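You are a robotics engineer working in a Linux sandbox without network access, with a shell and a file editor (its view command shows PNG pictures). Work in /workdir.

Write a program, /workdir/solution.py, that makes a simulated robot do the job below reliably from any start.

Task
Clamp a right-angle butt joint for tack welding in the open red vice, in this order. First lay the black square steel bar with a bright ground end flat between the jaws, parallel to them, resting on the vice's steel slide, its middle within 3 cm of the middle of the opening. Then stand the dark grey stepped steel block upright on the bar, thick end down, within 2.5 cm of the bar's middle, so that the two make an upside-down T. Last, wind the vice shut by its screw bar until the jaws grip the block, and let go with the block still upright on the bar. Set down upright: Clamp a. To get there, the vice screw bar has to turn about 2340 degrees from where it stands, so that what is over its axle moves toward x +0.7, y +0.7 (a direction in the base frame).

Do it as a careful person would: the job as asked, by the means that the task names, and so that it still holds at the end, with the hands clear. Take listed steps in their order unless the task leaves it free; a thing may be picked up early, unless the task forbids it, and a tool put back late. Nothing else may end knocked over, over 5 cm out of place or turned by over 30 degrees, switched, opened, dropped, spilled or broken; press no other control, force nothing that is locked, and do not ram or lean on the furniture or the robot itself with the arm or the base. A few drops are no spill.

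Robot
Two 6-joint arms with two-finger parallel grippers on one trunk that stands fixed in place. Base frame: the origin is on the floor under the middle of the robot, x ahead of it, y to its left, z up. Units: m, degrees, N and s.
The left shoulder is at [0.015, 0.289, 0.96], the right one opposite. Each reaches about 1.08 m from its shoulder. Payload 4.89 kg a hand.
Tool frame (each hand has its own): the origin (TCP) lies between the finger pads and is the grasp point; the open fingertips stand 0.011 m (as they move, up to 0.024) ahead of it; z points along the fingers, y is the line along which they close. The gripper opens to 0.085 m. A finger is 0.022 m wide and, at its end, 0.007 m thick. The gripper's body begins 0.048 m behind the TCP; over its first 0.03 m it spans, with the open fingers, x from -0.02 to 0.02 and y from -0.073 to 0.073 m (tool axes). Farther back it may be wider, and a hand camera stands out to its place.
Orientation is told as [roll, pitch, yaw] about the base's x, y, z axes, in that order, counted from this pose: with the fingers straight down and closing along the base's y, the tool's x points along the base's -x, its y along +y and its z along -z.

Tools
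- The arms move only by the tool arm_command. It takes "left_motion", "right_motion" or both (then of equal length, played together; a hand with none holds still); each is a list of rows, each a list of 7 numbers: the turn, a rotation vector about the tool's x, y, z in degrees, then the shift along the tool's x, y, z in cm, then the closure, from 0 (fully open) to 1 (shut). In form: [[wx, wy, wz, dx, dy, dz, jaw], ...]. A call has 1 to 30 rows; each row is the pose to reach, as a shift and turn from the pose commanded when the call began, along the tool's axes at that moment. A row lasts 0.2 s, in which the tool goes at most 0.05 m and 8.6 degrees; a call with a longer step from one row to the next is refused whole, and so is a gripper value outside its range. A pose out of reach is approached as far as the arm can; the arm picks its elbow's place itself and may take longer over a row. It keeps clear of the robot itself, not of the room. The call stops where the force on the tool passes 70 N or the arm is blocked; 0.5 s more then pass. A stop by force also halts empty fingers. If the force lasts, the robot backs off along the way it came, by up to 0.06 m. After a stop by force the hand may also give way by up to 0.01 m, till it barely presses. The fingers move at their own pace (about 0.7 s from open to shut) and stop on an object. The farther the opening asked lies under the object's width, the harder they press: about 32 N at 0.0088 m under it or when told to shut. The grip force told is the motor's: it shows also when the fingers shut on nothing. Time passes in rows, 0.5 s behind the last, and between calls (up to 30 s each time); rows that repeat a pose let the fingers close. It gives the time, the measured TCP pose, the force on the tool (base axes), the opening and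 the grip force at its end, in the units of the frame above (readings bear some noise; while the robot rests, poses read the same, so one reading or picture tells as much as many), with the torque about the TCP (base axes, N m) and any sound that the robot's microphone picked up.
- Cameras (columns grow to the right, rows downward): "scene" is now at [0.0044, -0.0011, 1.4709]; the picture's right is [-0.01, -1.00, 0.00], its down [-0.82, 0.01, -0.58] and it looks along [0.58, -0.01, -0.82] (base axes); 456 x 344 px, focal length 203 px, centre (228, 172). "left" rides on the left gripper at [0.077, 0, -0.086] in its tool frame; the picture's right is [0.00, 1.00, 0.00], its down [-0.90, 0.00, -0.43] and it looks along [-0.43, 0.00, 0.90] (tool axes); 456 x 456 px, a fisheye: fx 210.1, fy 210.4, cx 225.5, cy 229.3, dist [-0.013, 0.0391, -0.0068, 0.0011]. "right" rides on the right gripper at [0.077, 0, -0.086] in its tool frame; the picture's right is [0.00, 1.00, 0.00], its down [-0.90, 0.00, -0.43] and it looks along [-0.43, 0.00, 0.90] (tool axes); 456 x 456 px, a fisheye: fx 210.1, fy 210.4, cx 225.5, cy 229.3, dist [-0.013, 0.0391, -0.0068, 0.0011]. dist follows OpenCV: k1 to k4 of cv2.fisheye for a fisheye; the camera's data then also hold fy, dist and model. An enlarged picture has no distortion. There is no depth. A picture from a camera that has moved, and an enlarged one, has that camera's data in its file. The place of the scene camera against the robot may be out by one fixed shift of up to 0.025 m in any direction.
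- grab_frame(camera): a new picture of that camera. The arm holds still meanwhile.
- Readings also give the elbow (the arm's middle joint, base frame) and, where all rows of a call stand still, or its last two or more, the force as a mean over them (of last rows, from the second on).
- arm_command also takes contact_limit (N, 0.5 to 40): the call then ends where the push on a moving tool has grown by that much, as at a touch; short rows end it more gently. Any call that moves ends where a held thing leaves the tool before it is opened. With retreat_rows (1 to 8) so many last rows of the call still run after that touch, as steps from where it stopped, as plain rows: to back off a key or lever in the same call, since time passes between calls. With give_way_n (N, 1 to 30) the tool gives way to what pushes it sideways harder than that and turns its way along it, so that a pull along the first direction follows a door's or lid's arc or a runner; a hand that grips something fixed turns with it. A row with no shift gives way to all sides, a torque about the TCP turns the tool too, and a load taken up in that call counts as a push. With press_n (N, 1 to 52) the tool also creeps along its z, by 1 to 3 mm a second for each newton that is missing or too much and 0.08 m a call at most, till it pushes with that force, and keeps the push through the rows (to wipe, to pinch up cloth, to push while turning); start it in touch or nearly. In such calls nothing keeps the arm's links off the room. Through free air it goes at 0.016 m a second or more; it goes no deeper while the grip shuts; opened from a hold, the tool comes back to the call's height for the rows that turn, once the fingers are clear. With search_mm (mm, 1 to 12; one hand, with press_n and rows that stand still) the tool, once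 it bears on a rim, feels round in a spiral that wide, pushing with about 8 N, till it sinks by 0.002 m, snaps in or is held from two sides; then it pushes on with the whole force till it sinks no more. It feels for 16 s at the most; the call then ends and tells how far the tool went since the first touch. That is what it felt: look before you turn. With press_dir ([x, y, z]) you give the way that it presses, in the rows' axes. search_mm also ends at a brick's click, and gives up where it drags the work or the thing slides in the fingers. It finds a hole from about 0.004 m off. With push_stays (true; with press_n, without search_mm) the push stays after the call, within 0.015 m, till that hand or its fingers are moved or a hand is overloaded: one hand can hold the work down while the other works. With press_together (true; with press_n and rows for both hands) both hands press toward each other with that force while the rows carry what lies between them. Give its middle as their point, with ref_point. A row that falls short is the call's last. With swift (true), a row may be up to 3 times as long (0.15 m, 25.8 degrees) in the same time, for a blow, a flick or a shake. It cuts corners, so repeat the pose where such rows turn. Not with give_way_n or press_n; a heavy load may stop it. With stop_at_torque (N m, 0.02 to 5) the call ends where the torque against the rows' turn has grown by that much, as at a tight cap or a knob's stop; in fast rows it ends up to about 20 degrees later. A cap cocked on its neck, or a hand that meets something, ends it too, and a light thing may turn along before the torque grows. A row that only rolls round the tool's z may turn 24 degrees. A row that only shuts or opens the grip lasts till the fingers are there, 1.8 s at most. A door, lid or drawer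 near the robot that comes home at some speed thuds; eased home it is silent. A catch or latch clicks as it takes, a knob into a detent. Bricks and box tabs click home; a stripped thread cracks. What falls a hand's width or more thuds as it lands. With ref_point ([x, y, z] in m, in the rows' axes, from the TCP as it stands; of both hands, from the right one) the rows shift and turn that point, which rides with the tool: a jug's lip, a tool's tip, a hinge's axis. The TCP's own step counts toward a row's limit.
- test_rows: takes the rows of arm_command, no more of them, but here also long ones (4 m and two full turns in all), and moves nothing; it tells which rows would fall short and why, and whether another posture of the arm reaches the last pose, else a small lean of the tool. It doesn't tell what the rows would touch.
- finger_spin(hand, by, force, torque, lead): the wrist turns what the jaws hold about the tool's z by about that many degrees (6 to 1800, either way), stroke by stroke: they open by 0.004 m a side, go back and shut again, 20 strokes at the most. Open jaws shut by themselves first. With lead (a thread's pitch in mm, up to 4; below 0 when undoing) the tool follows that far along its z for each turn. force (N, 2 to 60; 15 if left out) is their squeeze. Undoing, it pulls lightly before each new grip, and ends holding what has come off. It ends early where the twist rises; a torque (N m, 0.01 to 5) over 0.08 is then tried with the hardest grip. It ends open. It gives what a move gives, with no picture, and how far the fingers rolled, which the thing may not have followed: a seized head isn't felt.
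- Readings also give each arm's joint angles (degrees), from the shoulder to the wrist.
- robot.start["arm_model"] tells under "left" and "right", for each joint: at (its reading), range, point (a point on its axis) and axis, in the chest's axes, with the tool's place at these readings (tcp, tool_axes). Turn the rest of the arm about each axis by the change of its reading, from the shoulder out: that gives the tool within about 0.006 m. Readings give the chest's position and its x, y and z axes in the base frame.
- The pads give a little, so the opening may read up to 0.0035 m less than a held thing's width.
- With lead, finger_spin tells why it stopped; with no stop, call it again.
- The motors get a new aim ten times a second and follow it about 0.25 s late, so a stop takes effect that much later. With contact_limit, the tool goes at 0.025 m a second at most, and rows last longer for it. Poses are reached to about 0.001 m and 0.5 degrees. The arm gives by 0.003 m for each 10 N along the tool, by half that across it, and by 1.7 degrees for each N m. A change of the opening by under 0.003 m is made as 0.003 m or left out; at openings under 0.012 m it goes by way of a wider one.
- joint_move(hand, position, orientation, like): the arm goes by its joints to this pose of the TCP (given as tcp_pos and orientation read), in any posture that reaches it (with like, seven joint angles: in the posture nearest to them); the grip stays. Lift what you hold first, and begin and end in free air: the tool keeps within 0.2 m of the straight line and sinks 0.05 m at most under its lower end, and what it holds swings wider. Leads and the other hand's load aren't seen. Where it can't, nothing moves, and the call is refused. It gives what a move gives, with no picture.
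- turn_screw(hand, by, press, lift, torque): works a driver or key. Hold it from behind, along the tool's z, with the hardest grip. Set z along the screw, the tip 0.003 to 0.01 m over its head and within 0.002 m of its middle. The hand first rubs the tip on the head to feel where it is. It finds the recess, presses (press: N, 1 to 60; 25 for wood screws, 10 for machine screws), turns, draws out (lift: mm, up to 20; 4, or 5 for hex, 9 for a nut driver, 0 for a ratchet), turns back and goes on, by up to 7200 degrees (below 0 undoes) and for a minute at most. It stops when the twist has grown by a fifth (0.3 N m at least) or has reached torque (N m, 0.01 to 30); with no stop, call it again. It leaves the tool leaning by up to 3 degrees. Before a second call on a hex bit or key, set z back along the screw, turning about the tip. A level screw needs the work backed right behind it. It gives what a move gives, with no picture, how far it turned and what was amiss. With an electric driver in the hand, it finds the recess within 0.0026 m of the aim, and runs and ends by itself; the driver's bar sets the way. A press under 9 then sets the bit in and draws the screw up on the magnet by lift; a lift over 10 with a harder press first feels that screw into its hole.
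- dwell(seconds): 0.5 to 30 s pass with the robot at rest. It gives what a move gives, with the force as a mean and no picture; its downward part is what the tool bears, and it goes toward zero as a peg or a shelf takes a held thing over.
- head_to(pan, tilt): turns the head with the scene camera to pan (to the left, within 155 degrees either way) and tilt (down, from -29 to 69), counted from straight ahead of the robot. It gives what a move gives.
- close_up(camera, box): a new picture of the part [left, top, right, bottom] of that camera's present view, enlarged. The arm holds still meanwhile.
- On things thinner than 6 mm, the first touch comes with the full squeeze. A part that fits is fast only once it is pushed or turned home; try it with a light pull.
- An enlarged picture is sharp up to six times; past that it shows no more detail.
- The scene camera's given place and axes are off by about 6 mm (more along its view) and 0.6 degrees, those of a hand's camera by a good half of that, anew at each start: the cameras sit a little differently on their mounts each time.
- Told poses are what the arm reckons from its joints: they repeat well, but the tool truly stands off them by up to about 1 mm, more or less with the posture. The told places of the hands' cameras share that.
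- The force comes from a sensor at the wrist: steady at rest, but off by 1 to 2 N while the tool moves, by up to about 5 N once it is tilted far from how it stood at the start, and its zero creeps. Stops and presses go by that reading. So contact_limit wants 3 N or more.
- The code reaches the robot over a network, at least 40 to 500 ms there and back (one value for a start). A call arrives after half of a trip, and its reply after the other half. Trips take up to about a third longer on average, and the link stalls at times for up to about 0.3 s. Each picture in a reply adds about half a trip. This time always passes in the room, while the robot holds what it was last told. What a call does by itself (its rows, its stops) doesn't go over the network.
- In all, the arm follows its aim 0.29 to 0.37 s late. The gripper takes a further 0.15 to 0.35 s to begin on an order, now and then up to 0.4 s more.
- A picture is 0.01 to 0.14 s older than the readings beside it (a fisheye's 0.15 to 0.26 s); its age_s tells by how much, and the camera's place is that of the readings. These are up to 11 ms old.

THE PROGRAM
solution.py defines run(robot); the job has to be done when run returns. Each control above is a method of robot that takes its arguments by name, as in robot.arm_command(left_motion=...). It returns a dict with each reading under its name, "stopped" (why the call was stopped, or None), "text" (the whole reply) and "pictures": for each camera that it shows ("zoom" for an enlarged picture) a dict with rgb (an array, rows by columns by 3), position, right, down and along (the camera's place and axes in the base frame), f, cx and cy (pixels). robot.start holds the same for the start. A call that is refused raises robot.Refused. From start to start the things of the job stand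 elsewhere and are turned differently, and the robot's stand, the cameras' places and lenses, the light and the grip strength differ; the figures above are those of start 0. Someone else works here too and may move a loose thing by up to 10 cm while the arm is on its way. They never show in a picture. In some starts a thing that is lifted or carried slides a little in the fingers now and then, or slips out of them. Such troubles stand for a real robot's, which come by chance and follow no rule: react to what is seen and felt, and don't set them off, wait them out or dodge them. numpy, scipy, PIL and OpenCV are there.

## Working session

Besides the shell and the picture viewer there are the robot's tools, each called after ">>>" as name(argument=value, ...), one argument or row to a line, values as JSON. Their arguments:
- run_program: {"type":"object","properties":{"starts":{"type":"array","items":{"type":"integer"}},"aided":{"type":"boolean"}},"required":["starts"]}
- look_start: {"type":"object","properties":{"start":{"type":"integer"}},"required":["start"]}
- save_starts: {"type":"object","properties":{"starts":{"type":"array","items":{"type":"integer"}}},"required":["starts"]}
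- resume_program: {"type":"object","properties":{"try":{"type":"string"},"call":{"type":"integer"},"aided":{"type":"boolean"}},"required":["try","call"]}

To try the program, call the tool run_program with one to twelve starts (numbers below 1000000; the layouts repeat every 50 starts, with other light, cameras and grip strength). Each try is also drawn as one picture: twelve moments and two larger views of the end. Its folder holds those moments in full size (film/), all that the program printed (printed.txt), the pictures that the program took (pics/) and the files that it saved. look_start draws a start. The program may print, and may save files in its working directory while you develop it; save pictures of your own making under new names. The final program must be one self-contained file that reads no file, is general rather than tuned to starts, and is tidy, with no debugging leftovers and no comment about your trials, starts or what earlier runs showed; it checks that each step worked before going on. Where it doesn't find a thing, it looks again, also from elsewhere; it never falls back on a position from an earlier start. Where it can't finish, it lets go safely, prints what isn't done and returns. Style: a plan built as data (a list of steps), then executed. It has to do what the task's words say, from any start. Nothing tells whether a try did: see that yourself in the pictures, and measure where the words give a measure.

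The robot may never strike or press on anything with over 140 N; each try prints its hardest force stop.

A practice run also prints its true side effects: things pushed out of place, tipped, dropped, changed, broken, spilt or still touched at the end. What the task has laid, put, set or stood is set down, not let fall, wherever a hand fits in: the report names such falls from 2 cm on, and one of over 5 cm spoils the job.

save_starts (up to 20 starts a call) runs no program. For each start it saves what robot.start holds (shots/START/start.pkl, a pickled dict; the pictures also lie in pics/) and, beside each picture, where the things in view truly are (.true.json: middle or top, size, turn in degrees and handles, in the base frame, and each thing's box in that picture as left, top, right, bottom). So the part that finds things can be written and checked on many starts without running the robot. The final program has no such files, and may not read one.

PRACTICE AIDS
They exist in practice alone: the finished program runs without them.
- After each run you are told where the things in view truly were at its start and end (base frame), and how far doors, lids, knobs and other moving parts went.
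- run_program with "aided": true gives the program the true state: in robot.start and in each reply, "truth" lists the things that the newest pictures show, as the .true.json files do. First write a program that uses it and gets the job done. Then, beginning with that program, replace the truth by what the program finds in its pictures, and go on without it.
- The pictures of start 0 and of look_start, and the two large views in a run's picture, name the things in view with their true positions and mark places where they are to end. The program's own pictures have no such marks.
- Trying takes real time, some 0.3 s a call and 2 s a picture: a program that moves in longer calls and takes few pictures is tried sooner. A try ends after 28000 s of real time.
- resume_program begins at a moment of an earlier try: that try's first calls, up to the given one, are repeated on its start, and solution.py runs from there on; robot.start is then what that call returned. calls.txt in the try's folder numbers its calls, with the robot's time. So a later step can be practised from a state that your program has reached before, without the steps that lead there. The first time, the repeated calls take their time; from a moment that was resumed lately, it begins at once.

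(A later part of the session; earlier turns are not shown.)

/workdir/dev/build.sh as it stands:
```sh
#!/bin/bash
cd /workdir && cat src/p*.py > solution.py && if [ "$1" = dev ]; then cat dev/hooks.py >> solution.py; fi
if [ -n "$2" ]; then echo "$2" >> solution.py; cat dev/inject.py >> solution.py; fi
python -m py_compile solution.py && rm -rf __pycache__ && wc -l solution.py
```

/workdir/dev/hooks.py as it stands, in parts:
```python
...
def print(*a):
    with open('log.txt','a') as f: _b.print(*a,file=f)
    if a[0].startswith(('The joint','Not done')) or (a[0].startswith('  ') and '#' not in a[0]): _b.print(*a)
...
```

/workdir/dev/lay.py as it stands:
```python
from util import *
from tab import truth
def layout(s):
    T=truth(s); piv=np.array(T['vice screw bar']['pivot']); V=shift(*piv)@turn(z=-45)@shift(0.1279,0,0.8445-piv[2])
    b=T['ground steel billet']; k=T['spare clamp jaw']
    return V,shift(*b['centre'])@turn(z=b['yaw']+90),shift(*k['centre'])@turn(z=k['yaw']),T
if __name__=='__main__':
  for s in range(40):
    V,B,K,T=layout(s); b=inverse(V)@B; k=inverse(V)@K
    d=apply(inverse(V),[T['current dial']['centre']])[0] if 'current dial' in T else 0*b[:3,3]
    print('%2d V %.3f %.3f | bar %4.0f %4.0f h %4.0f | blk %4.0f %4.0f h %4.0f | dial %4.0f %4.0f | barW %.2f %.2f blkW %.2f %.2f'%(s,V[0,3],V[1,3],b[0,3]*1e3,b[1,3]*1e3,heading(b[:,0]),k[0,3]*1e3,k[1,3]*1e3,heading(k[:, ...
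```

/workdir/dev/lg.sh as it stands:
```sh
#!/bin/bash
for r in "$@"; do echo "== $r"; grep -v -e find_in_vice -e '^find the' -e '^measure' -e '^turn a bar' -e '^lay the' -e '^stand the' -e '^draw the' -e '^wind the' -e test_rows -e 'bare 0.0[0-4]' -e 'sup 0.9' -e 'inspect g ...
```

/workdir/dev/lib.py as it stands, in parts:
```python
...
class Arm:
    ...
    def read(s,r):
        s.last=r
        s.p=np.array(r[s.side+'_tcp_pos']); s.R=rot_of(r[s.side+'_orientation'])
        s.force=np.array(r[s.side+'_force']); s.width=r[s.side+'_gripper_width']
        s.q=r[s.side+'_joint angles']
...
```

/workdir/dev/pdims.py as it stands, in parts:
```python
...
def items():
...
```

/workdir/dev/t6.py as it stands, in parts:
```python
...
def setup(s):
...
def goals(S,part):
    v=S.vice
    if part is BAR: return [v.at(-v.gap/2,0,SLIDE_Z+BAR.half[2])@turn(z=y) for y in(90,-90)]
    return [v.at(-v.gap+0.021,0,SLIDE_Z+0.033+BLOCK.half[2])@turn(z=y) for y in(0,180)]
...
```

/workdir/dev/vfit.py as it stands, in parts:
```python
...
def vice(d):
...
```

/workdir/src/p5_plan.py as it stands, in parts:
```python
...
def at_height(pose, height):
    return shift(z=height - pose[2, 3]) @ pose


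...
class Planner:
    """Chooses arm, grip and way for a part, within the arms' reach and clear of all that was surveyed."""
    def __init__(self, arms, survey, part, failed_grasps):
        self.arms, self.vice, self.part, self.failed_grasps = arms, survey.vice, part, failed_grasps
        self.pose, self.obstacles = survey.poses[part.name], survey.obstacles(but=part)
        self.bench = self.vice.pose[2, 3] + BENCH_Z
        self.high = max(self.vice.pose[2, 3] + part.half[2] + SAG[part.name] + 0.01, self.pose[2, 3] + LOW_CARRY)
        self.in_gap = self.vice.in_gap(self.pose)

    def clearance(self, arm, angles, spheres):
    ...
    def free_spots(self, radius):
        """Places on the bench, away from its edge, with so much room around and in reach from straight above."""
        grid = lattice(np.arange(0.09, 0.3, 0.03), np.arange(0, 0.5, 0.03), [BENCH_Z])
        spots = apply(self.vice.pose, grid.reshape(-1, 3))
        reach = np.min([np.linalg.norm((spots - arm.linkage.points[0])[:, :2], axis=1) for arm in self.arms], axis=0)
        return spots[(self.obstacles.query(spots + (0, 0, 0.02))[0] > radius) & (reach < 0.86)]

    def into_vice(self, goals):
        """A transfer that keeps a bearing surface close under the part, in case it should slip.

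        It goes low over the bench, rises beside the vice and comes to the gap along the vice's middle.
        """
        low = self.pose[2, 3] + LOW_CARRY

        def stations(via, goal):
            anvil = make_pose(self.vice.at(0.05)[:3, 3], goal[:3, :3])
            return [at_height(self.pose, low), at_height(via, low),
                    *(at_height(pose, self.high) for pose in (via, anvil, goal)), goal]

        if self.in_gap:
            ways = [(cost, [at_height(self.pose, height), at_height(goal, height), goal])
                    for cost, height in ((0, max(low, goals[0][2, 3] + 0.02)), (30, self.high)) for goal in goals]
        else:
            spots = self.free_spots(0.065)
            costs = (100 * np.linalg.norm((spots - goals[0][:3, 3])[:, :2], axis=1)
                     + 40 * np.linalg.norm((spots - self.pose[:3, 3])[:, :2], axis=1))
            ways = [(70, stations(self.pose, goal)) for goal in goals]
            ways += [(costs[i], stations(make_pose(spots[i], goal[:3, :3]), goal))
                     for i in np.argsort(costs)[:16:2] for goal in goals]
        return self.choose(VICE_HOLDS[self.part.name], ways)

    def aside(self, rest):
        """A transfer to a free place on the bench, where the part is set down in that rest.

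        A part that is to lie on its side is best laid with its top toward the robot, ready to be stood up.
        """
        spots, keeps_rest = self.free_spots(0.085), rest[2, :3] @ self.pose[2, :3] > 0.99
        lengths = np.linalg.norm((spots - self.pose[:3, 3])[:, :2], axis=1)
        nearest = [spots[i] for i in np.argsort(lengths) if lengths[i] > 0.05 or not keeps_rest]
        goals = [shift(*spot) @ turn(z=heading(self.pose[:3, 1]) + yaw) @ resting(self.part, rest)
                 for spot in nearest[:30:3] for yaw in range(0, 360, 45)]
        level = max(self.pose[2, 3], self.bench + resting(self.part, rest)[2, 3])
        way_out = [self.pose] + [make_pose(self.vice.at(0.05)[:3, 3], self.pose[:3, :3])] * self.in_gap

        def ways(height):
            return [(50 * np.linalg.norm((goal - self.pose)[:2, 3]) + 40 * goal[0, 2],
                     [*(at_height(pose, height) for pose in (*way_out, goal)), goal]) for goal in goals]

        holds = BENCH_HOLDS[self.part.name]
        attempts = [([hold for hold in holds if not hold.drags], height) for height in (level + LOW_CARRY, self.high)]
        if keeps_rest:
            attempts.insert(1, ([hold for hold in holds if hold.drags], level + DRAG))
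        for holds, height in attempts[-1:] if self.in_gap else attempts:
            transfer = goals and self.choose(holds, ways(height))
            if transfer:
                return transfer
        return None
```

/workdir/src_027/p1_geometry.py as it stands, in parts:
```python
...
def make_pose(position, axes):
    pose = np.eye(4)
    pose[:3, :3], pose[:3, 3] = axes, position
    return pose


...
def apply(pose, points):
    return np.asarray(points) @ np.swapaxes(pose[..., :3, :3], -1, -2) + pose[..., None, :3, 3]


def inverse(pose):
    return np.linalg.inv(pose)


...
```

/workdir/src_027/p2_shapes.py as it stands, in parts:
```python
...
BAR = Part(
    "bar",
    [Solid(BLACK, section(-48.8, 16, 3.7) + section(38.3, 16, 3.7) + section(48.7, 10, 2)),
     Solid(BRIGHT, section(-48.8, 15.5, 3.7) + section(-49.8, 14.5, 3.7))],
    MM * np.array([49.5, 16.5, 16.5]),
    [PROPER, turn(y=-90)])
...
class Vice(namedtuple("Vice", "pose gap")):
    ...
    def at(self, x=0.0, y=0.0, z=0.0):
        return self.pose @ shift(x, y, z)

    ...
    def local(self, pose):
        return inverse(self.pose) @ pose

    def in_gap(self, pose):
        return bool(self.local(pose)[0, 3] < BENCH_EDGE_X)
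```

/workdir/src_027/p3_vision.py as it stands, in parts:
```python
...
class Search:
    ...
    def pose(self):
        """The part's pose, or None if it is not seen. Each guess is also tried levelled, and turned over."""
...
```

>>> run_program(
  starts=[115,120,121,101,103,104,107,111],
)

```text
start 115: the program ran to its end; ended at 638 s after 360 calls; force stops 0; side effects: billet on the floor; picture: runs/028_start115/film.png
truly, at the start (base frame, m): ground steel billet middle [0.801, -0.076, 0.736], turned -45.0 degrees; vice jaw middle [0.473, -0.077, 0.79], slid to 0.07 (shut 0.0, open 0.08); spare clamp jaw middle [0.913, 0.156, 0.763], turned -29.0 degrees; vice screw bar middle [0.421, -0.025, 0.766], turned to 4200.0 degrees (shut 0.0, open 200.0); current dial middle [0.775, -0.407, 0.83], turned to 0.0 degrees (shut 0.0, open 180.0); welder power switch middle [0.846, -0.336, 0.83], turned to 0.0 degrees (shut 0.0, open 90.0); hand welding shield middle [0.955, -0.53, 1.039], turned -135.0 degrees; welding tool arm middle [1.075, -0.198, 1.009], slid to -0.0 (shut 0.0, open 0.068)
truly, at the end (base frame, m): ground steel billet middle [0.273, 0.074, 0.016], turned 75.0 degrees; vice jaw middle [0.473, -0.077, 0.79], slid to 0.07 (shut 0.0, open 0.08); spare clamp jaw middle [0.913, 0.156, 0.763], turned -29.0 degrees; vice screw bar middle [0.421, -0.025, 0.766], turned to 4200.0 degrees (shut 0.0, open 200.0)
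truly, parts that move: vice jaw slides from 0 (shut) to 80 (open) mm: 70 at the start, 70 to 70 on the way, 70 at the end; vice screw bar turns from 0 (shut) to 200 (open) degrees: 4200 at the start, 4200 to 4200 on the way, 4200 at the end; current dial turns from 0 (shut) to 180 (open) degrees: 0 at the start, 0 to 0 on the way, 0 at the end; welder power switch turns from 0 (shut) to 90 (open) degrees: 0 at the start, 0 to 0 on the way, 0 at the end; welding tool arm slides from 0 (shut) to 68 (open) mm: -0 at the start, -0 to -0 on the way, -0 at the end; welding arm outer link turns from 0 (shut) to -200 (open) degrees: 0 at the start, 0 to 0 on the way, 0 at the end; torch trigger slides from 0 (shut) to 6 (open) mm: -0 at the start, -0 to -0 on the way, -0 at the end
  stopped in row 10 (left hand): the held thing left the tool; the commanded pose is now the measured one
  the bar is not to be seen, on the bench or about the vice
  the bar is not to be seen, on the bench or about the vice
  the bar is not to be seen, on the bench or about the vice
Not done: lay the bar on the slide; draw the bar to the moving jaw; stand the block on the bar; wind the vice shut on the block

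start 120: the program ran to its end; ended at 175 s after 107 calls; force stops 0; side effects: none; picture: runs/028_start120/film.png
truly, at the start (base frame, m): ground steel billet middle [0.776, -0.159, 0.736], turned -45.0 degrees; vice jaw middle [0.544, -0.077, 0.79], slid to 0.07 (shut 0.0, open 0.08); spare clamp jaw middle [0.86, 0.082, 0.763], turned 172.0 degrees; vice screw bar middle [0.491, -0.025, 0.766], turned to 4200.0 degrees (shut 0.0, open 200.0); current dial middle [0.846, -0.407, 0.83], turned to 0.0 degrees (shut 0.0, open 180.0); welder power switch middle [0.916, -0.336, 0.83], turned to 0.0 degrees (shut 0.0, open 90.0)
truly, at the end (base frame, m): ground steel billet middle [0.568, -0.101, 0.798], turned -45.0 degrees; vice jaw middle [0.544, -0.077, 0.79], slid to 0.07 (shut 0.0, open 0.08); spare clamp jaw middle [0.86, 0.082, 0.763], turned 172.0 degrees; vice screw bar middle [0.491, -0.025, 0.766], turned to 4200.0 degrees (shut 0.0, open 200.0)
truly, parts that move: vice jaw slides from 0 (shut) to 80 (open) mm: 70 at the start, 70 to 70 on the way, 70 at the end; vice screw bar turns from 0 (shut) to 200 (open) degrees: 4200 at the start, 4200 to 4200 on the way, 4200 at the end; current dial turns from 0 (shut) to 180 (open) degrees: 0 at the start, 0 to 0 on the way, 0 at the end; welder power switch turns from 0 (shut) to 90 (open) degrees: 0 at the start, 0 to 0 on the way, 0 at the end; welding tool arm slides from 0 (shut) to 68 (open) mm: -0 at the start, -0 to -0 on the way, -0 at the end; welding arm outer link turns from 0 (shut) to -200 (open) degrees: 0 at the start, 0 to 0 on the way, 0 at the end; torch trigger slides from 0 (shut) to 6 (open) mm: -0 at the start, -0 to -0 on the way, -0 at the end
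Not done: dev cap

start 121: the program ran to its end; ended at 201 s after 107 calls; force stops 0; side effects: none; picture: runs/028_start121/film.png
truly, at the start (base frame, m): ground steel billet middle [0.823, -0.127, 0.736], turned -45.0 degrees; vice jaw middle [0.544, -0.077, 0.79], slid to 0.07 (shut 0.0, open 0.08); spare clamp jaw middle [0.869, 0.031, 0.763], turned -158.0 degrees; vice screw bar middle [0.491, -0.025, 0.766], turned to 4200.0 degrees (shut 0.0, open 200.0); current dial middle [0.846, -0.407, 0.83], turned to 0.0 degrees (shut 0.0, open 180.0); welder power switch middle [0.916, -0.336, 0.83], turned to 0.0 degrees (shut 0.0, open 90.0)
truly, at the end (base frame, m): ground steel billet middle [0.569, -0.1, 0.798], turned -45.0 degrees; vice jaw middle [0.544, -0.077, 0.79], slid to 0.07 (shut 0.0, open 0.08); spare clamp jaw middle [0.869, 0.031, 0.763], turned -158.0 degrees; vice screw bar middle [0.491, -0.025, 0.766], turned to 4200.0 degrees (shut 0.0, open 200.0)
truly, parts that move: vice jaw slides from 0 (shut) to 80 (open) mm: 70 at the start, 70 to 70 on the way, 70 at the end; vice screw bar turns from 0 (shut) to 200 (open) degrees: 4200 at the start, 4200 to 4200 on the way, 4200 at the end; current dial turns from 0 (shut) to 180 (open) degrees: 0 at the start, 0 to 0 on the way, 0 at the end; welder power switch turns from 0 (shut) to 90 (open) degrees: 0 at the start, 0 to 0 on the way, 0 at the end; welding tool arm slides from 0 (shut) to 68 (open) mm: -0 at the start, -0 to -0 on the way, -0 at the end; welding arm outer link turns from 0 (shut) to -200 (open) degrees: 0 at the start, 0 to 0 on the way, 0 at the end; torch trigger slides from 0 (shut) to 6 (open) mm: -0 at the start, -0 to -0 on the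 way, -0 at the end
Not done: dev cap

start 101: the program ran to its end; ended at 191 s after 107 calls; force stops 0; side effects: none; picture: runs/028_start101/film.png
truly, at the start (base frame, m): ground steel billet middle [0.77, -0.215, 0.736], turned -45.0 degrees; vice jaw middle [0.509, -0.042, 0.79], slid to 0.07 (shut 0.0, open 0.08); spare clamp jaw middle [0.812, 0.047, 0.763], turned 72.0 degrees; vice screw bar middle [0.456, 0.011, 0.766], turned to 4200.0 degrees (shut 0.0, open 200.0); current dial middle [0.811, -0.372, 0.83], turned to 0.0 degrees (shut 0.0, open 180.0); welder power switch middle [0.881, -0.301, 0.83], turned to 0.0 degrees (shut 0.0, open 90.0)
truly, at the end (base frame, m): ground steel billet middle [0.534, -0.064, 0.798], turned -46.0 degrees; vice jaw middle [0.509, -0.042, 0.79], slid to 0.07 (shut 0.0, open 0.08); spare clamp jaw middle [0.812, 0.047, 0.763], turned 72.0 degrees; vice screw bar middle [0.456, 0.011, 0.766], turned to 4200.0 degrees (shut 0.0, open 200.0)
truly, parts that move: vice jaw slides from 0 (shut) to 80 (open) mm: 70 at the start, 70 to 70 on the way, 70 at the end; vice screw bar turns from 0 (shut) to 200 (open) degrees: 4200 at the start, 4200 to 4200 on the way, 4200 at the end; current dial turns from 0 (shut) to 180 (open) degrees: 0 at the start, 0 to 0 on the way, 0 at the end; welder power switch turns from 0 (shut) to 90 (open) degrees: 0 at the start, 0 to 0 on the way, 0 at the end; welding tool arm slides from 0 (shut) to 68 (open) mm: -0 at the start, -0 to -0 on the way, -0 at the end; welding arm outer link turns from 0 (shut) to -200 (open) degrees: 0 at the start, 0 to 0 on the way, 0 at the end; torch trigger slides from 0 (shut) to 6 (open) mm: -0 at the start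, -0 to -0 on the way, -0 at the end
Not done: dev cap

start 103: the program ran to its end; ended at 177 s after 107 calls; force stops 0; side effects: none; picture: runs/028_start103/film.png
truly, at the start (base frame, m): ground steel billet middle [0.868, -0.12, 0.736], turned -45.0 degrees; vice jaw middle [0.544, -0.077, 0.79], slid to 0.07 (shut 0.0, open 0.08); spare clamp jaw middle [0.745, -0.039, 0.763], turned -128.0 degrees; vice screw bar middle [0.491, -0.025, 0.766], turned to 4200.0 degrees (shut 0.0, open 200.0); current dial middle [0.846, -0.407, 0.83], turned to 0.0 degrees (shut 0.0, open 180.0); welder power switch middle [0.916, -0.336, 0.83], turned to 0.0 degrees (shut 0.0, open 90.0); hand welding shield middle [1.025, -0.53, 1.039], turned -135.0 degrees
truly, at the end (base frame, m): ground steel billet middle [0.567, -0.102, 0.798], turned -45.0 degrees; vice jaw middle [0.544, -0.077, 0.79], slid to 0.07 (shut 0.0, open 0.08); spare clamp jaw middle [0.745, -0.039, 0.763], turned -128.0 degrees; vice screw bar middle [0.491, -0.025, 0.766], turned to 4200.0 degrees (shut 0.0, open 200.0)
truly, parts that move: vice jaw slides from 0 (shut) to 80 (open) mm: 70 at the start, 70 to 70 on the way, 70 at the end; vice screw bar turns from 0 (shut) to 200 (open) degrees: 4200 at the start, 4200 to 4200 on the way, 4200 at the end; current dial turns from 0 (shut) to 180 (open) degrees: 0 at the start, 0 to 0 on the way, 0 at the end; welder power switch turns from 0 (shut) to 90 (open) degrees: 0 at the start, 0 to 0 on the way, 0 at the end; welding tool arm slides from 0 (shut) to 68 (open) mm: -0 at the start, -0 to -0 on the way, -0 at the end; welding arm outer link turns from 0 (shut) to -200 (open) degrees: 0 at the start, 0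 to 0 on the way, 0 at the end; torch trigger slides from 0 (shut) to 6 (open) mm: -0 at the start, -0 to -0 on the way, -0 at the end
Not done: dev cap

start 104: the program ran to its end; ended at 246 s after 151 calls; force stops 0; side effects: none; picture: runs/028_start104/film.png
truly, at the start (base frame, m): ground steel billet middle [0.906, -0.183, 0.736], turned -45.0 degrees; vice jaw middle [0.509, -0.113, 0.79], slid to 0.07 (shut 0.0, open 0.08); spare clamp jaw middle [0.829, 0.023, 0.763], turned -87.0 degrees; vice screw bar middle [0.456, -0.06, 0.766], turned to 4200.0 degrees (shut 0.0, open 200.0); current dial middle [0.811, -0.443, 0.83], turned to 0.0 degrees (shut 0.0, open 180.0); welder power switch middle [0.881, -0.372, 0.83], turned to 0.0 degrees (shut 0.0, open 90.0); hand welding shield middle [0.99, -0.565, 1.039], turned -135.0 degrees
truly, at the end (base frame, m): ground steel billet middle [0.532, -0.137, 0.798], turned -45.0 degrees; vice jaw middle [0.509, -0.113, 0.79], slid to 0.07 (shut 0.0, open 0.08); spare clamp jaw middle [0.829, 0.023, 0.763], turned -87.0 degrees; vice screw bar middle [0.456, -0.06, 0.766], turned to 4200.0 degrees (shut 0.0, open 200.0)
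truly, parts that move: vice jaw slides from 0 (shut) to 80 (open) mm: 70 at the start, 70 to 70 on the way, 70 at the end; vice screw bar turns from 0 (shut) to 200 (open) degrees: 4200 at the start, 4200 to 4200 on the way, 4200 at the end; current dial turns from 0 (shut) to 180 (open) degrees: 0 at the start, 0 to 0 on the way, 0 at the end; welder power switch turns from 0 (shut) to 90 (open) degrees: 0 at the start, 0 to 0 on the way, 0 at the end; welding tool arm slides from 0 (shut) to 68 (open) mm: -0 at the start, -0 to -0 on the way, -0 at the end; welding arm outer link turns from 0 (shut) to -200 (open) degrees: 0 at the start, 0 to 0 on the way, 0 at the end; torch trigger slides from 0 (shut) to 6 (open) mm: -0 at the start, -0 to -0 on the way, -0 at the end
  the bar is not where it was seen
Not done: dev cap

start 107: the program ran to its end; ended at 257 s after 159 calls; force stops 0; side effects: billet tipped; picture: runs/028_start107/film.png
truly, at the start (base frame, m): ground steel billet middle [0.763, -0.258, 0.736], turned -45.0 degrees; vice jaw middle [0.544, -0.077, 0.79], slid to 0.07 (shut 0.0, open 0.08); spare clamp jaw middle [0.952, 0.17, 0.763], turned 114.0 degrees; vice screw bar middle [0.491, -0.025, 0.766], turned to 4200.0 degrees (shut 0.0, open 200.0); current dial middle [0.846, -0.407, 0.83], turned to 0.0 degrees (shut 0.0, open 180.0); welder power switch middle [0.916, -0.337, 0.83], turned to 0.0 degrees (shut 0.0, open 90.0); hand welding shield middle [1.025, -0.53, 1.039], turned -135.0 degrees
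truly, at the end (base frame, m): ground steel billet middle [0.568, -0.101, 0.798], turned 135.0 degrees; vice jaw middle [0.544, -0.077, 0.79], slid to 0.07 (shut 0.0, open 0.08); spare clamp jaw middle [0.952, 0.17, 0.763], turned 114.0 degrees; vice screw bar middle [0.491, -0.025, 0.766], turned to 4200.0 degrees (shut 0.0, open 200.0)
truly, parts that move: vice jaw slides from 0 (shut) to 80 (open) mm: 70 at the start, 70 to 70 on the way, 70 at the end; vice screw bar turns from 0 (shut) to 200 (open) degrees: 4200 at the start, 4200 to 4200 on the way, 4200 at the end; current dial turns from 0 (shut) to 180 (open) degrees: 0 at the start, 0 to 0 on the way, 0 at the end; welder power switch turns from 0 (shut) to 90 (open) degrees: 0 at the start, 0 to 0 on the way, 0 at the end; welding tool arm slides from 0 (shut) to 68 (open) mm: -0 at the start, -0 to -0 on the way, -0 at the end; welding arm outer link turns from 0 (shut) to -200 (open) degrees: 0 at the start, 0 to 0 on the way, 0 at the end; torch trigger slides from 0 (shut) to 6 (open) mm: -0 at the start, -0 to -0 on the way, -0 at the end
  stopped in row 10 (right hand): the held thing left the tool; the commanded pose is now the measured one
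Not done: dev cap

start 111: the program ran to its end; ended at 262 s after 125 calls; force stops 0; side effects: none; picture: runs/028_start111/film.png
truly, at the start (base frame, m): ground steel billet middle [0.935, 0.057, 0.736], turned -45.0 degrees; vice jaw middle [0.509, -0.042, 0.79], slid to 0.07 (shut 0.0, open 0.08); spare clamp jaw middle [0.846, 0.062, 0.763], turned 30.0 degrees; vice screw bar middle [0.456, 0.011, 0.766], turned to 4200.0 degrees (shut 0.0, open 200.0); current dial middle [0.811, -0.372, 0.83], turned to 0.0 degrees (shut 0.0, open 180.0); welder power switch middle [0.881, -0.301, 0.83], turned to 0.0 degrees (shut 0.0, open 90.0)
truly, at the end (base frame, m): ground steel billet middle [0.533, -0.066, 0.798], turned -45.0 degrees; vice jaw middle [0.509, -0.042, 0.79], slid to 0.07 (shut 0.0, open 0.08); spare clamp jaw middle [0.846, 0.062, 0.763], turned 30.0 degrees; vice screw bar middle [0.456, 0.011, 0.766], turned to 4200.0 degrees (shut 0.0, open 200.0)
truly, parts that move: vice jaw slides from 0 (shut) to 80 (open) mm: 70 at the start, 70 to 70 on the way, 70 at the end; vice screw bar turns from 0 (shut) to 200 (open) degrees: 4200 at the start, 4200 to 4200 on the way, 4200 at the end; current dial turns from 0 (shut) to 180 (open) degrees: 0 at the start, 0 to 0 on the way, 0 at the end; welder power switch turns from 0 (shut) to 90 (open) degrees: 0 at the start, 0 to 0 on the way, 0 at the end; welding tool arm slides from 0 (shut) to 68 (open) mm: -0 at the start, -0 to -0 on the way, -0 at the end; welding arm outer link turns from 0 (shut) to -200 (open) degrees: 0 at the start, 0 to 0 on the way, 0 at the end; torch trigger slides from 0 (shut) to 6 (open) mm: -0 at the start, -0 to -0 on the way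, -0 at the end
Not done: dev cap
```

```bash
cd /workdir; dev/lg.sh 028_start{115,107,120,121,101,103,104,111} | grep -v -e 'survey' -e 'vice 10' -e 'pick bar' -e 'Not done' -e 'end$'
```

```text
== 028_start115
t101 c72 plan bar left h90 lean0 hold(0,33,8,t0) via(90,150) hi146 goal(-36,0) c-12
t127 c85 picked bar 0.0327 25.1
t132 c87 STOP at (58.3,31.2,53.8 h-90 t180) [0.3 0.3 0. ] 0.0
  stopped in row 10 (left hand): the held thing left the tool
t263 c172 stray 8 bar False
  the bar is not to be seen, on the bench or about the vice
t422 c257 stray 8 bar False
  the bar is not to be seen, on the bench or about the vice
t579 c342 stray 8 bar False
  the bar is not to be seen, on the bench or about the vice
== 028_start107
t99 c70 plan bar right h90 lean0 hold(0,33,8,t0) via(210,30) hi146 goal(-36,-0) c-11
t122 c83 picked bar 0.0333 27.0
t127 c85 STOP at (89.9,6.8,54.2 h-90 t180) [ 0.2 -0.1 -0.7] 0.0
  stopped in row 10 (right hand): the held thing left the tool
t191 c122 plan bar right h-89 lean0 hold(0,33,8,t0) via(210,30) hi146 goal(-36,-0) c-11
t217 c135 picked bar 0.0329 26.6
t228 c140 lower 0.8 [-0.5 -0.2 -5.9] 0.0329
t257 c159 inspect gap 71.8 {'bar': '(-35.8,1.0,-46.3 h90 t0)'}
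== 028_start120
t104 c70 plan bar right h-89 lean0 hold(0,33,8,t0) via(90,150) hi147 goal(-36,-0) c-13
t132 c83 picked bar 0.0328 24.9
t144 c88 lower 0.2 [-0.1  0.7 -6.4] 0.0328
t175 c107 inspect gap 71.4 {'bar': '(-37.3,0.4,-46.3 h90 t0)'}
== 028_start121
t122 c70 plan bar right h90 lean0 hold(0,33,8,t0) via(90,150) hi147 goal(-36,-0) c-13
t154 c83 picked bar 0.0328 20.8
t167 c88 lower 0.6 [-0.1  0.6 -5.6] 0.0328
t200 c107 inspect gap 71.5 {'bar': '(-36.3,2.1,-46.0 h90 t1)'}
== 028_start101
t118 c70 plan bar right h91 lean0 hold(0,33,8,t0) via(210,60) hi146 goal(-36,0) c-10
t146 c83 picked bar 0.0328 44.1
t159 c88 lower 0.9 [ 0.2  0.  -6.4] 0.0328
t191 c107 inspect gap 71.6 {'bar': '(-36.3,2.6,-46.8 h90 t1)'}
== 028_start103
t106 c70 plan bar right h-90 lean0 hold(0,33,8,t0) via(150,150) hi146 goal(-36,0) c-10
t135 c83 picked bar 0.0327 28.3
t147 c88 lower 1.5 [-0.2 -0.1 -5.2] 0.0327
t177 c107 inspect gap 71.8 {'bar': '(-37.0,-1.9,-46.2 h91 t1)'}
== 028_start104
t98 c70 plan bar right h90 lean8 hold(0,33,8,t0) via(90,150) hi146 goal(-36,0) c11
  the bar is not where it was seen
t179 c114 plan bar right h-87 lean8 hold(0,33,8,t0) via(90,150) hi146 goal(-36,0) c4
t205 c127 picked bar 0.0328 22.7
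t217 c132 lower 3.1 [-1.8  0.9 -5.8] 0.0328
t246 c151 inspect gap 71.8 {'bar': '(-36.2,-1.4,-46.2 h90 t1)'}
== 028_start111
t117 c70 plan bar left h90 lean14 hold(0,33,3,t-14) via(150,210) hi146 goal(150,210) c18
t170 c83 picked bar 0.0357 23.3
t184 c87 lower 3.4 [-0.2 -1.2 -4.4] 0.0336
t197 c94 plan bar left h-90 lean0 hold(0,33,8,t0) via(90,150) hi146 goal(-36,-0) c-13
t226 c107 picked bar 0.0329 22.6
t240 c112 lower 0.8 [-0.9  1.1 -5.1] 0.0329
t261 c125 inspect gap 71.8 {'bar': '(-34.7,-0.5,-47.3 h91 t1)'}
```

View /workdir/runs/028_start115/film.png

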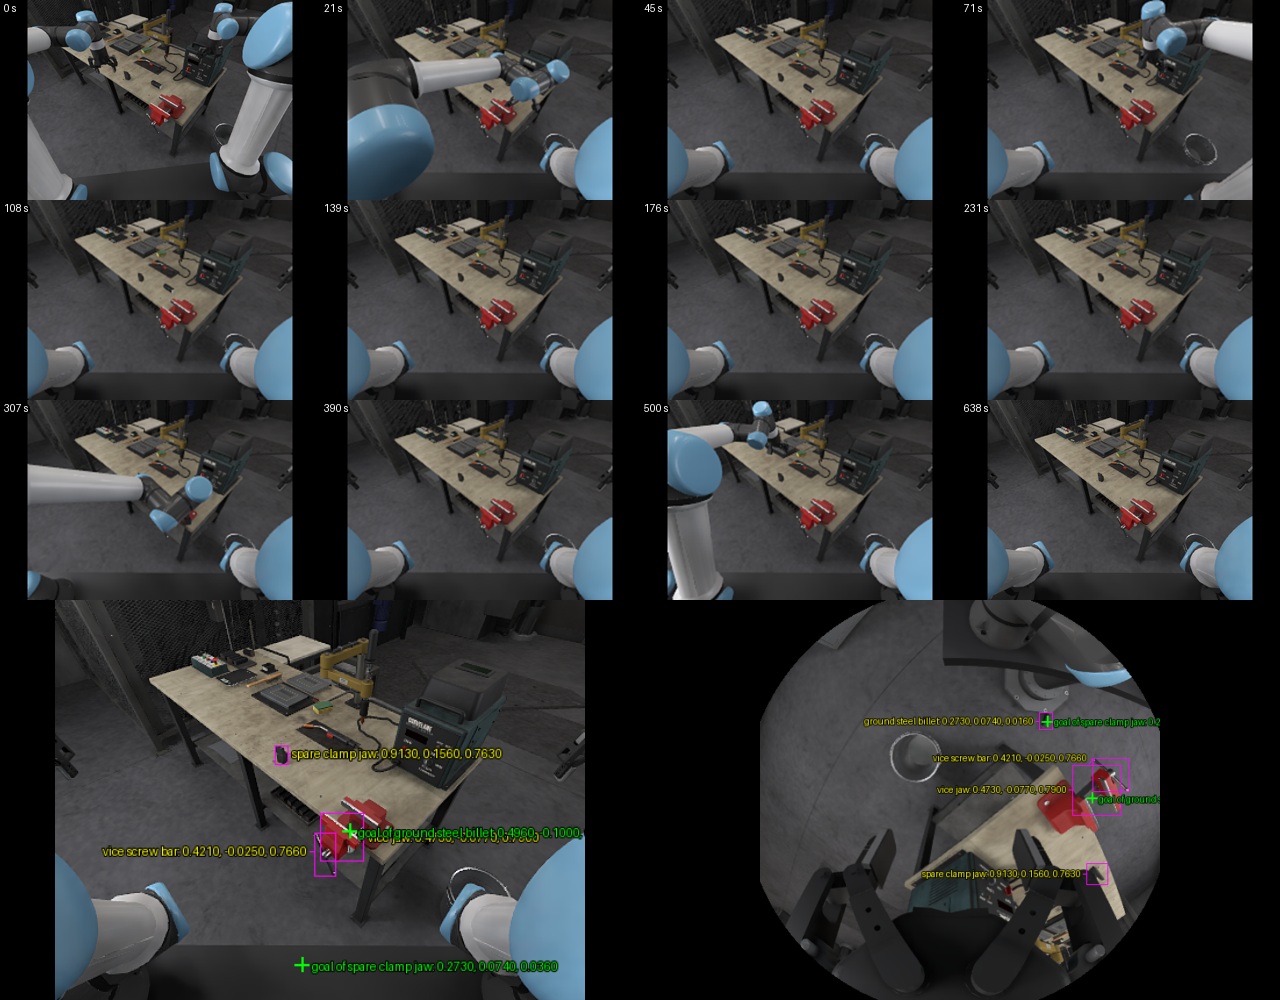

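```bash
cd /workdir; python - <<'E'
p='/workdir/src/p5_plan.py'
s=open(p).read()
def sub(a,b):
    global s
    assert s.count(a)==1,a
    s=s.replace(a,b)
sub("""        self.in_gap = self.vice.in_gap(self.pose)
""","""        self.in_gap, self.behind_vice = self.vice.in_gap(self.pose), self.vice.at(0.13)[:3, 3]
""")
sub("np.arange(0.09, 0.3, 0.03)","np.arange(0.12, 0.3, 0.03)")
sub("""        It goes low over the bench, rises beside the vice and comes to the gap along the vice's middle.
""","""        It goes low over the bench, rises well away from its edge and comes to the gap along the vice's middle.
""")
sub("""            anvil = make_pose(self.vice.at(0.05)[:3, 3], goal[:3, :3])
            return [at_height(self.pose, low), at_height(via, low),
                    *(at_height(pose, self.high) for pose in (via, anvil, goal)), goal]""",
"""            entry = make_pose(self.behind_vice, goal[:3, :3])
            return [at_height(self.pose, low), at_height(via, low),
                    *(at_height(pose, self.high) for pose in (via, entry, goal)), goal]""")
sub("(spots - goals[0][:3, 3])[:, :2]","(spots - self.behind_vice)[:, :2]")
sub("make_pose(self.vice.at(0.05)[:3, 3], self.pose[:3, :3])","make_pose(self.behind_vice, self.pose[:3, :3])")
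open(p,'w').write(s)
E
dev/build.sh dev; cd dev; (python t6.py $(seq 0 18) > a.txt 2>&1 &) ; timeout 560 python t6.py $(seq 19 39) > b.txt 2>&1; cat a.txt b.txt | sed -e 's/ goal(-[35][0-9],-*0)//g' -e 's/ hi1[15][07]//g' | cut -c1-230
```

```text
1482 solution.py
0 | ASIDE bar: r h90 lean14 hold(0,33,3,t-14) via(240,30) hi-30 goal(240,30) c13 | bar: r h90 lean0 hold(0,33,8,t0) via(210,0) c-26 | block: l h-31 lean0 hold(0,36,0,t0) via(120,150) c-13 23s
1 | bar: r h90 lean0 hold(0,33,8,t0) via(210,30) c-26 | block: r h117 lean0 hold(0,36,0,t0) via(210,30) c-12 17s
2 | ASIDE bar: r h-90 lean16 hold(0,33,6,t0) via(210,210) hi-30 goal(210,210) c-15 | bar: r h90 lean0 hold(0,33,8,t0) via(210,30) c-20 | block: l h-41 lean0 hold(0,36,0,t0) via(120,150) c-11 27s
3 | bar: r h90 lean0 hold(0,33,8,t0) via(210,30) c-21 | block: r h-83 lean0 hold(0,36,0,t0) via(210,30) c-13 18s
4 | bar: r h-90 lean8 hold(0,33,8,t0) via(210,30) c-0 | block: r h138 lean0 hold(0,36,0,t0) via(210,30) c-11 13s
5 | ASIDE bar: r h-88 lean21 hold(0,33,3,t14) via(180,240) hi-30 goal(180,240) c39 | bar: r h90 lean0 hold(0,33,8,t0) via(210,30) c-19 | block: r h88 lean8 hold(0,36,0,t0) via(210,30) c7 28s
6 | ASIDE bar: r h90 lean14 hold(0,33,3,t-14) via(240,-0) hi-30 goal(240,-0) c14 | bar: r h90 lean0 hold(0,33,8,t0) via(210,-0) c-27 | block: r h49 lean16 hold(0,36,0,t0) via(210,30) c12 22s
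7 | bar: r h90 lean0 hold(0,33,8,t0) via(210,30) c-27 | block: l h-21 lean8 hold(0,36,0,t0) via(120,150) c5 12s
8 | ASIDE bar: r h88 lean21 hold(0,33,3,t14) via(240,90) hi-30 goal(240,90) c32 | bar: r h90 lean8 hold(0,33,8,t0) via(210,30) c-13 | block: r h-14 lean0 hold(0,36,0,t0) via(210,30) c-22 38s
9 | bar: r h-90 lean0 hold(0,33,8,t0) via(210,60) c-20 | block: r h-23 lean0 hold(0,36,0,t0) via(210,30) c-13 15s
10 | bar: r h90 lean0 hold(0,33,8,t0) via(210,30) c-23 | block: r h60 lean0 hold(0,36,0,t0) via(210,30) c-14 17s
11 | ASIDE bar: l h-90 lean14 hold(0,33,3,t14) via(150,210) hi-147 goal(150,210) c18 | bar: r h90 lean0 hold(0,33,8,t0) via(210,30) c-20 | block: l h75 lean0 hold(0,36,0,t0) via(120,150) c-9 116s
12 | bar: r h90 lean8 hold(0,33,8,t0) via(210,30) c-7 | block: l h54 lean35 hold(0,36,0,t0) via(210,90) c47 14s
13 | bar: r h-90 lean8 hold(0,33,8,t0) via(210,30) c14 | block: l h17 lean8 hold(0,36,0,t0) via(120,180) c6 13s
14 | bar: r h90 lean0 hold(0,33,8,t0) via(210,30) c-20 | block: l h-53 lean16 hold(0,36,0,t0) via(180,120) c18 14s
15 | bar: r h90 lean0 hold(0,33,8,t0) via(210,30) c-19 | block: l h16 lean0 hold(0,36,0,t0) via(120,150) c-7 14s
16 | bar: r h90 lean0 hold(0,33,8,t0) via(210,30) c-25 | ASIDE block: l h49 lean8 hold(0,30,3,t0) via(120,210) hi-30 goal(120,210) c-5 | block: r h-41 lean0 hold(0,36,0,t0) via(210,30) c-17 27s
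17 | bar: r h-90 lean0 hold(0,33,8,t0) via(210,-0) c7 | block: l h23 lean16 hold(0,36,0,t0) via(180,120) c15 12s
19 | bar: r h90 lean0 hold(0,33,8,t0) via(210,0) c-26 | block: r h84 lean0 hold(0,36,0,t0) via(210,30) c-13 15s
20 | bar: r h90 lean0 hold(0,33,8,t0) via(210,30) c-24 | block: r h37 lean8 hold(0,36,0,t0) via(210,30) c1 16s
21 | bar: r h90 lean0 hold(0,33,8,t0) via(210,30) c-22 | block: r h67 lean8 hold(0,36,0,t0) via(210,30) c1 16s
22 | ASIDE bar: r h-90 lean25 hold(-34,33,6,t0) via(240,90) hi-5 goal(240,90) c81 | bar: r h135 lean0 hold(0,33,8,t0) via(210,30) c-19 | block: l h20 lean8 hold(0,36,0,t0) via(120,150) c-1 64s
23 | ASIDE bar: r h-90 lean45 hold(0,33,-5,t0) via(150,210) hi-30 goal(150,210) c48 | bar: r h90 lean0 hold(0,33,8,t0) via(210,30) c-20 | block: l h7 lean16 hold(0,36,0,t0) via(180,120) c15 24s
24 | bar: r h90 lean0 hold(0,33,8,t0) via(210,30) c-16 | block: l h78 lean16 hold(0,36,-7,t0) via(120,150) c30 14s
25 | bar: r h90 lean8 hold(0,33,8,t0) via(210,30) c13 | block: r h144 lean0 hold(0,36,0,t0) via(210,30) c-17 18s
26 | bar: r h-90 lean8 hold(0,33,8,t0) via(210,30) c17 | block: l h62 lean8 hold(0,36,0,t0) via(210,0) c3 15s
27 | bar: r h90 lean0 hold(0,33,8,t0) via(210,0) c-26 | ASIDE block: l h32 lean8 hold(0,30,3,t0) via(120,240) hi-30 goal(120,240) c-9 | block: r h122 lean0 hold(0,36,0,t0) via(210,30) c-14 25s
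28 | bar: r h90 lean8 hold(0,33,8,t0) via(210,-0) c23 | block: r h-19 lean0 hold(0,36,0,t0) via(210,30) c-18 13s
29 | bar: r h90 lean0 hold(0,33,8,t0) via(210,30) c-25 | ASIDE block: l h12 lean16 hold(0,30,3,t0) via(180,150) hi-30 goal(180,150) c10 | block: r h-78 lean0 hold(0,36,0,t0) via(210,30) c-17 27s
30 | ASIDE bar: r h90 lean25 hold(0,33,6,t0) via(150,210) hi-30 goal(150,210) c2 | bar: r h90 lean0 hold(0,33,8,t0) via(210,30) c-20 | block: r h3 lean0 hold(0,36,0,t0) via(210,30) c-15 27s
31 | ASIDE bar: l h-90 lean16 hold(0,33,6,t0) via(120,210) hi-30 goal(120,210) c2 | bar: r h90 lean0 hold(0,33,8,t0) via(210,30) c-19 | block: r h133 lean8 hold(0,36,0,t0) via(210,30) c1 24s
32 | bar: r h90 lean0 hold(0,33,8,t0) via(180,120) c-12 | block: r h112 lean0 hold(0,36,0,t0) via(210,30) c-12 13s
33 | bar: l h90 lean0 hold(0,33,8,t0) via(120,150) c-12 | block: r h-27 lean0 hold(0,36,0,t0) via(210,30) c-16 15s
34 | ASIDE bar: r h-90 lean35 hold(0,33,6,t0) via(150,210) hi-30 goal(150,210) c20 | bar: r h90 lean0 hold(0,33,8,t0) via(210,30) c-20 | block: l h67 lean8 hold(0,36,0,t0) via(120,180) c9 29s
35 | bar: l h90 lean0 hold(0,33,8,t0) via(8,389) c34 | block: l h-21 lean16 hold(0,36,0,t0) via(120,150) c24 8s
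36 | bar: r h90 lean0 hold(0,33,8,t0) via(210,30) c-26 | block: r h-68 lean8 hold(0,36,0,t0) via(210,30) c0 17s
37 | bar: r h90 lean0 hold(0,33,8,t0) via(210,30) c-27 | ASIDE block: l h129 lean0 hold(0,36,3,t0) via(120,270) hi-30 goal(120,270) c-25 | block: r h129 lean0 hold(0,36,0,t0) via(210,30) c-14 28s
38 | ASIDE bar: r h90 lean53 hold(0,33,-5,t0) via(210,0) hi-30 goal(210,0) c103 | bar: r h90 lean0 hold(0,33,8,t0) via(210,0) c-28 | block: r h65 lean0 hold(0,36,0,t0) via(210,30) c-17 26s
39 | bar: r h90 lean0 hold(0,33,8,t0) via(210,30) c-15 | block: l h-4 lean8 hold(0,36,0,t0) via(120,150) c2 14s
```

```bash
cd /workdir/dev; tail -1 a.txt | cut -c1-200; python - <<'E'
from t6 import *
arms,S=setup(35)
for n,p in S.poses.items(): print(n,(S.vice.local(p)[:3,3]*1e3).round())
P=Planner(arms,S,BAR,[])
spots=P.free_spots(0.065)
costs = (100 * np.linalg.norm((spots - P.behind_vice)[:, :2], axis=1)+ 40 * np.linalg.norm((spots - P.pose[:3, 3])[:, :2], axis=1))
L=apply(inverse(S.vice.pose),spots)
print(len(spots),[(int(round(L[i,0]*1e3)),int(round(L[i,1]*1e3)),round(costs[i])) for i in np.argsort(costs)])
E
```

```text
18 | bar: r h90 lean0 hold(0,33,8,t0) via(210,30) hi117 goal(-36,0) c-20 | block: l h14 lean16 hold(0,36,0,t0) via(120,150) hi150 goal(-50,0) c18 13s
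bar [   8.  389. -109.]
block [ 60. 467. -82.]
24 [(210, 30, 25), (210, 60, 25), (210, 0, 26), (120, 150, 26), (180, 120, 26), (150, 150, 26), (210, 90, 26), (120, 180, 28), (180, 150, 28), (210, 120, 28), (150, 180, 28), (240, 30, 28), (240, 60, 29), (240, 0, 29), (240, 90, 29), (120, 210, 29), (180, 180, 30), (210, 150, 30), (150, 210, 30), (240, 120, 30), (210, 180, 31), (270, 60, 32), (270, 30, 32), (270, 0, 33)]
```

```bash
cd /workdir; sed -i 's/np.argsort(costs)\[:16:2\]/np.argsort(costs)[:16]/' src/p5_plan.py; dev/build.sh dev; cd dev;  (python t6.py 35 37 26 14 17 > a.txt 2>&1 &) ; timeout 560 python t6.py 12 13 23 32 33 > b.txt 2>&1; sleep 10; cat a.txt b.txt | sed -e 's/ goal(-[35][0-9],-*0)//g' -e 's/ hi1[15][07]//g' | cut -c1-230; cat t17.py
```

```text
1482 solution.py
35 | bar: l h90 lean0 hold(0,33,8,t0) via(120,150) c-10 | block: l h-21 lean16 hold(0,36,0,t0) via(180,120) c23 10s
37 | bar: r h90 lean0 hold(0,33,8,t0) via(210,30) c-27 | ASIDE block: l h129 lean0 hold(0,36,3,t0) via(120,270) hi-30 goal(120,270) c-25 | block: r h129 lean0 hold(0,36,0,t0) via(210,30) c-14 31s
26 | bar: r h-90 lean8 hold(0,33,8,t0) via(210,30) c17 | block: l h62 lean0 hold(0,36,0,t0) via(120,150) c-8 14s
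14 | bar: r h90 lean0 hold(0,33,8,t0) via(210,30) c-20 | block: l h-53 lean8 hold(0,36,0,t0) via(120,150) c5 13s
17 | bar: r h-90 lean0 hold(0,33,8,t0) via(210,-0) c7 | block: l h23 lean8 hold(0,36,0,t0) via(120,150) c2 11s
12 | bar: r h90 lean8 hold(0,33,8,t0) via(210,30) c-7 | block: l h54 lean35 hold(0,36,0,t0) via(210,90) c47 16s
13 | bar: r h-90 lean8 hold(0,33,8,t0) via(210,30) c14 | block: l h17 lean8 hold(0,36,0,t0) via(120,150) c4 15s
23 | ASIDE bar: r h-90 lean45 hold(0,33,-5,t0) via(150,210) hi-30 goal(150,210) c48 | bar: r h90 lean0 hold(0,33,8,t0) via(210,30) c-20 | block: l h7 lean8 hold(0,36,0,t0) via(120,150) c2 26s
32 | bar: r h90 lean0 hold(0,33,8,t0) via(210,60) c-12 | block: r h112 lean0 hold(0,36,0,t0) via(210,30) c-12 14s
33 | bar: l h90 lean0 hold(0,33,8,t0) via(120,150) c-12 | block: r h-27 lean0 hold(0,36,0,t0) via(210,30) c-16 14s
from t6 import *
import io,contextlib
def rand(seed):
    r=np.random.default_rng(seed)
    while True:
        s=int(r.integers(40)); arms,S=setup(s); V=S.vice.pose
        V1,B,_,_=layout(int(r.integers(40))); V2,_,K,_=layout(int(r.integers(40)))
        B=V@inverse(V1)@B; K=V@inverse(V2)@K@turn(z=r.uniform(0,360))
        if np.linalg.norm(B[:2,3])>1.02 or np.linalg.norm(K[:2,3])>1.05: continue
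        for _ in range(50):
            d=[r.uniform(0.02,0.1)*np.array([np.cos(a),np.sin(a),0])*(r.random()<0.6) for a in r.uniform(0,6.3,2)]
            b,k=shift(*d[0])@B@turn(z=r.normal(0,5)),shift(*d[1])@K
            S.poses={'bar':b,'block':k}; ok=True
            for part in (BAR,BLOCK):
                pts=fill(Body(part.solids,S.poses[part.name])); L=apply(inverse(V),pts)
                ok&=S.obstacles(part).query(pts)[0].min()>0.008 and L[:,0].min()>-0.012 and L[:,1].min()>-0.125 and L[:,1].max()<0.64
            if ok: return arms,S
if __name__=='__main__':
  for seed in range(int(sys.argv[1]),int(sys.argv[2])):
    arms,S=rand(seed); L=S.vice.local; tag='%d V%s bar%s blk%s r %.2f %.2f'%(seed,(S.vice.pose[:2,3]*1e3).round(),(L(S.poses['bar'])[:2,3]*1e3).round(),(L(S.poses['block'])[:2,3]*1e3).round(),*(np.linalg.norm(p[:2,3]) for p in S.poses.values()))
    f=io.StringIO()
    with contextlib.redirect_stdout(f): solve(arms,S,'')
    o=f.getvalue(); print(tag,'aside',o.count('ASIDE'),('STUCK '+o) if 'STUCK' in o or o.count('ASIDE')>3 else o.split()[-1],flush=True)
```

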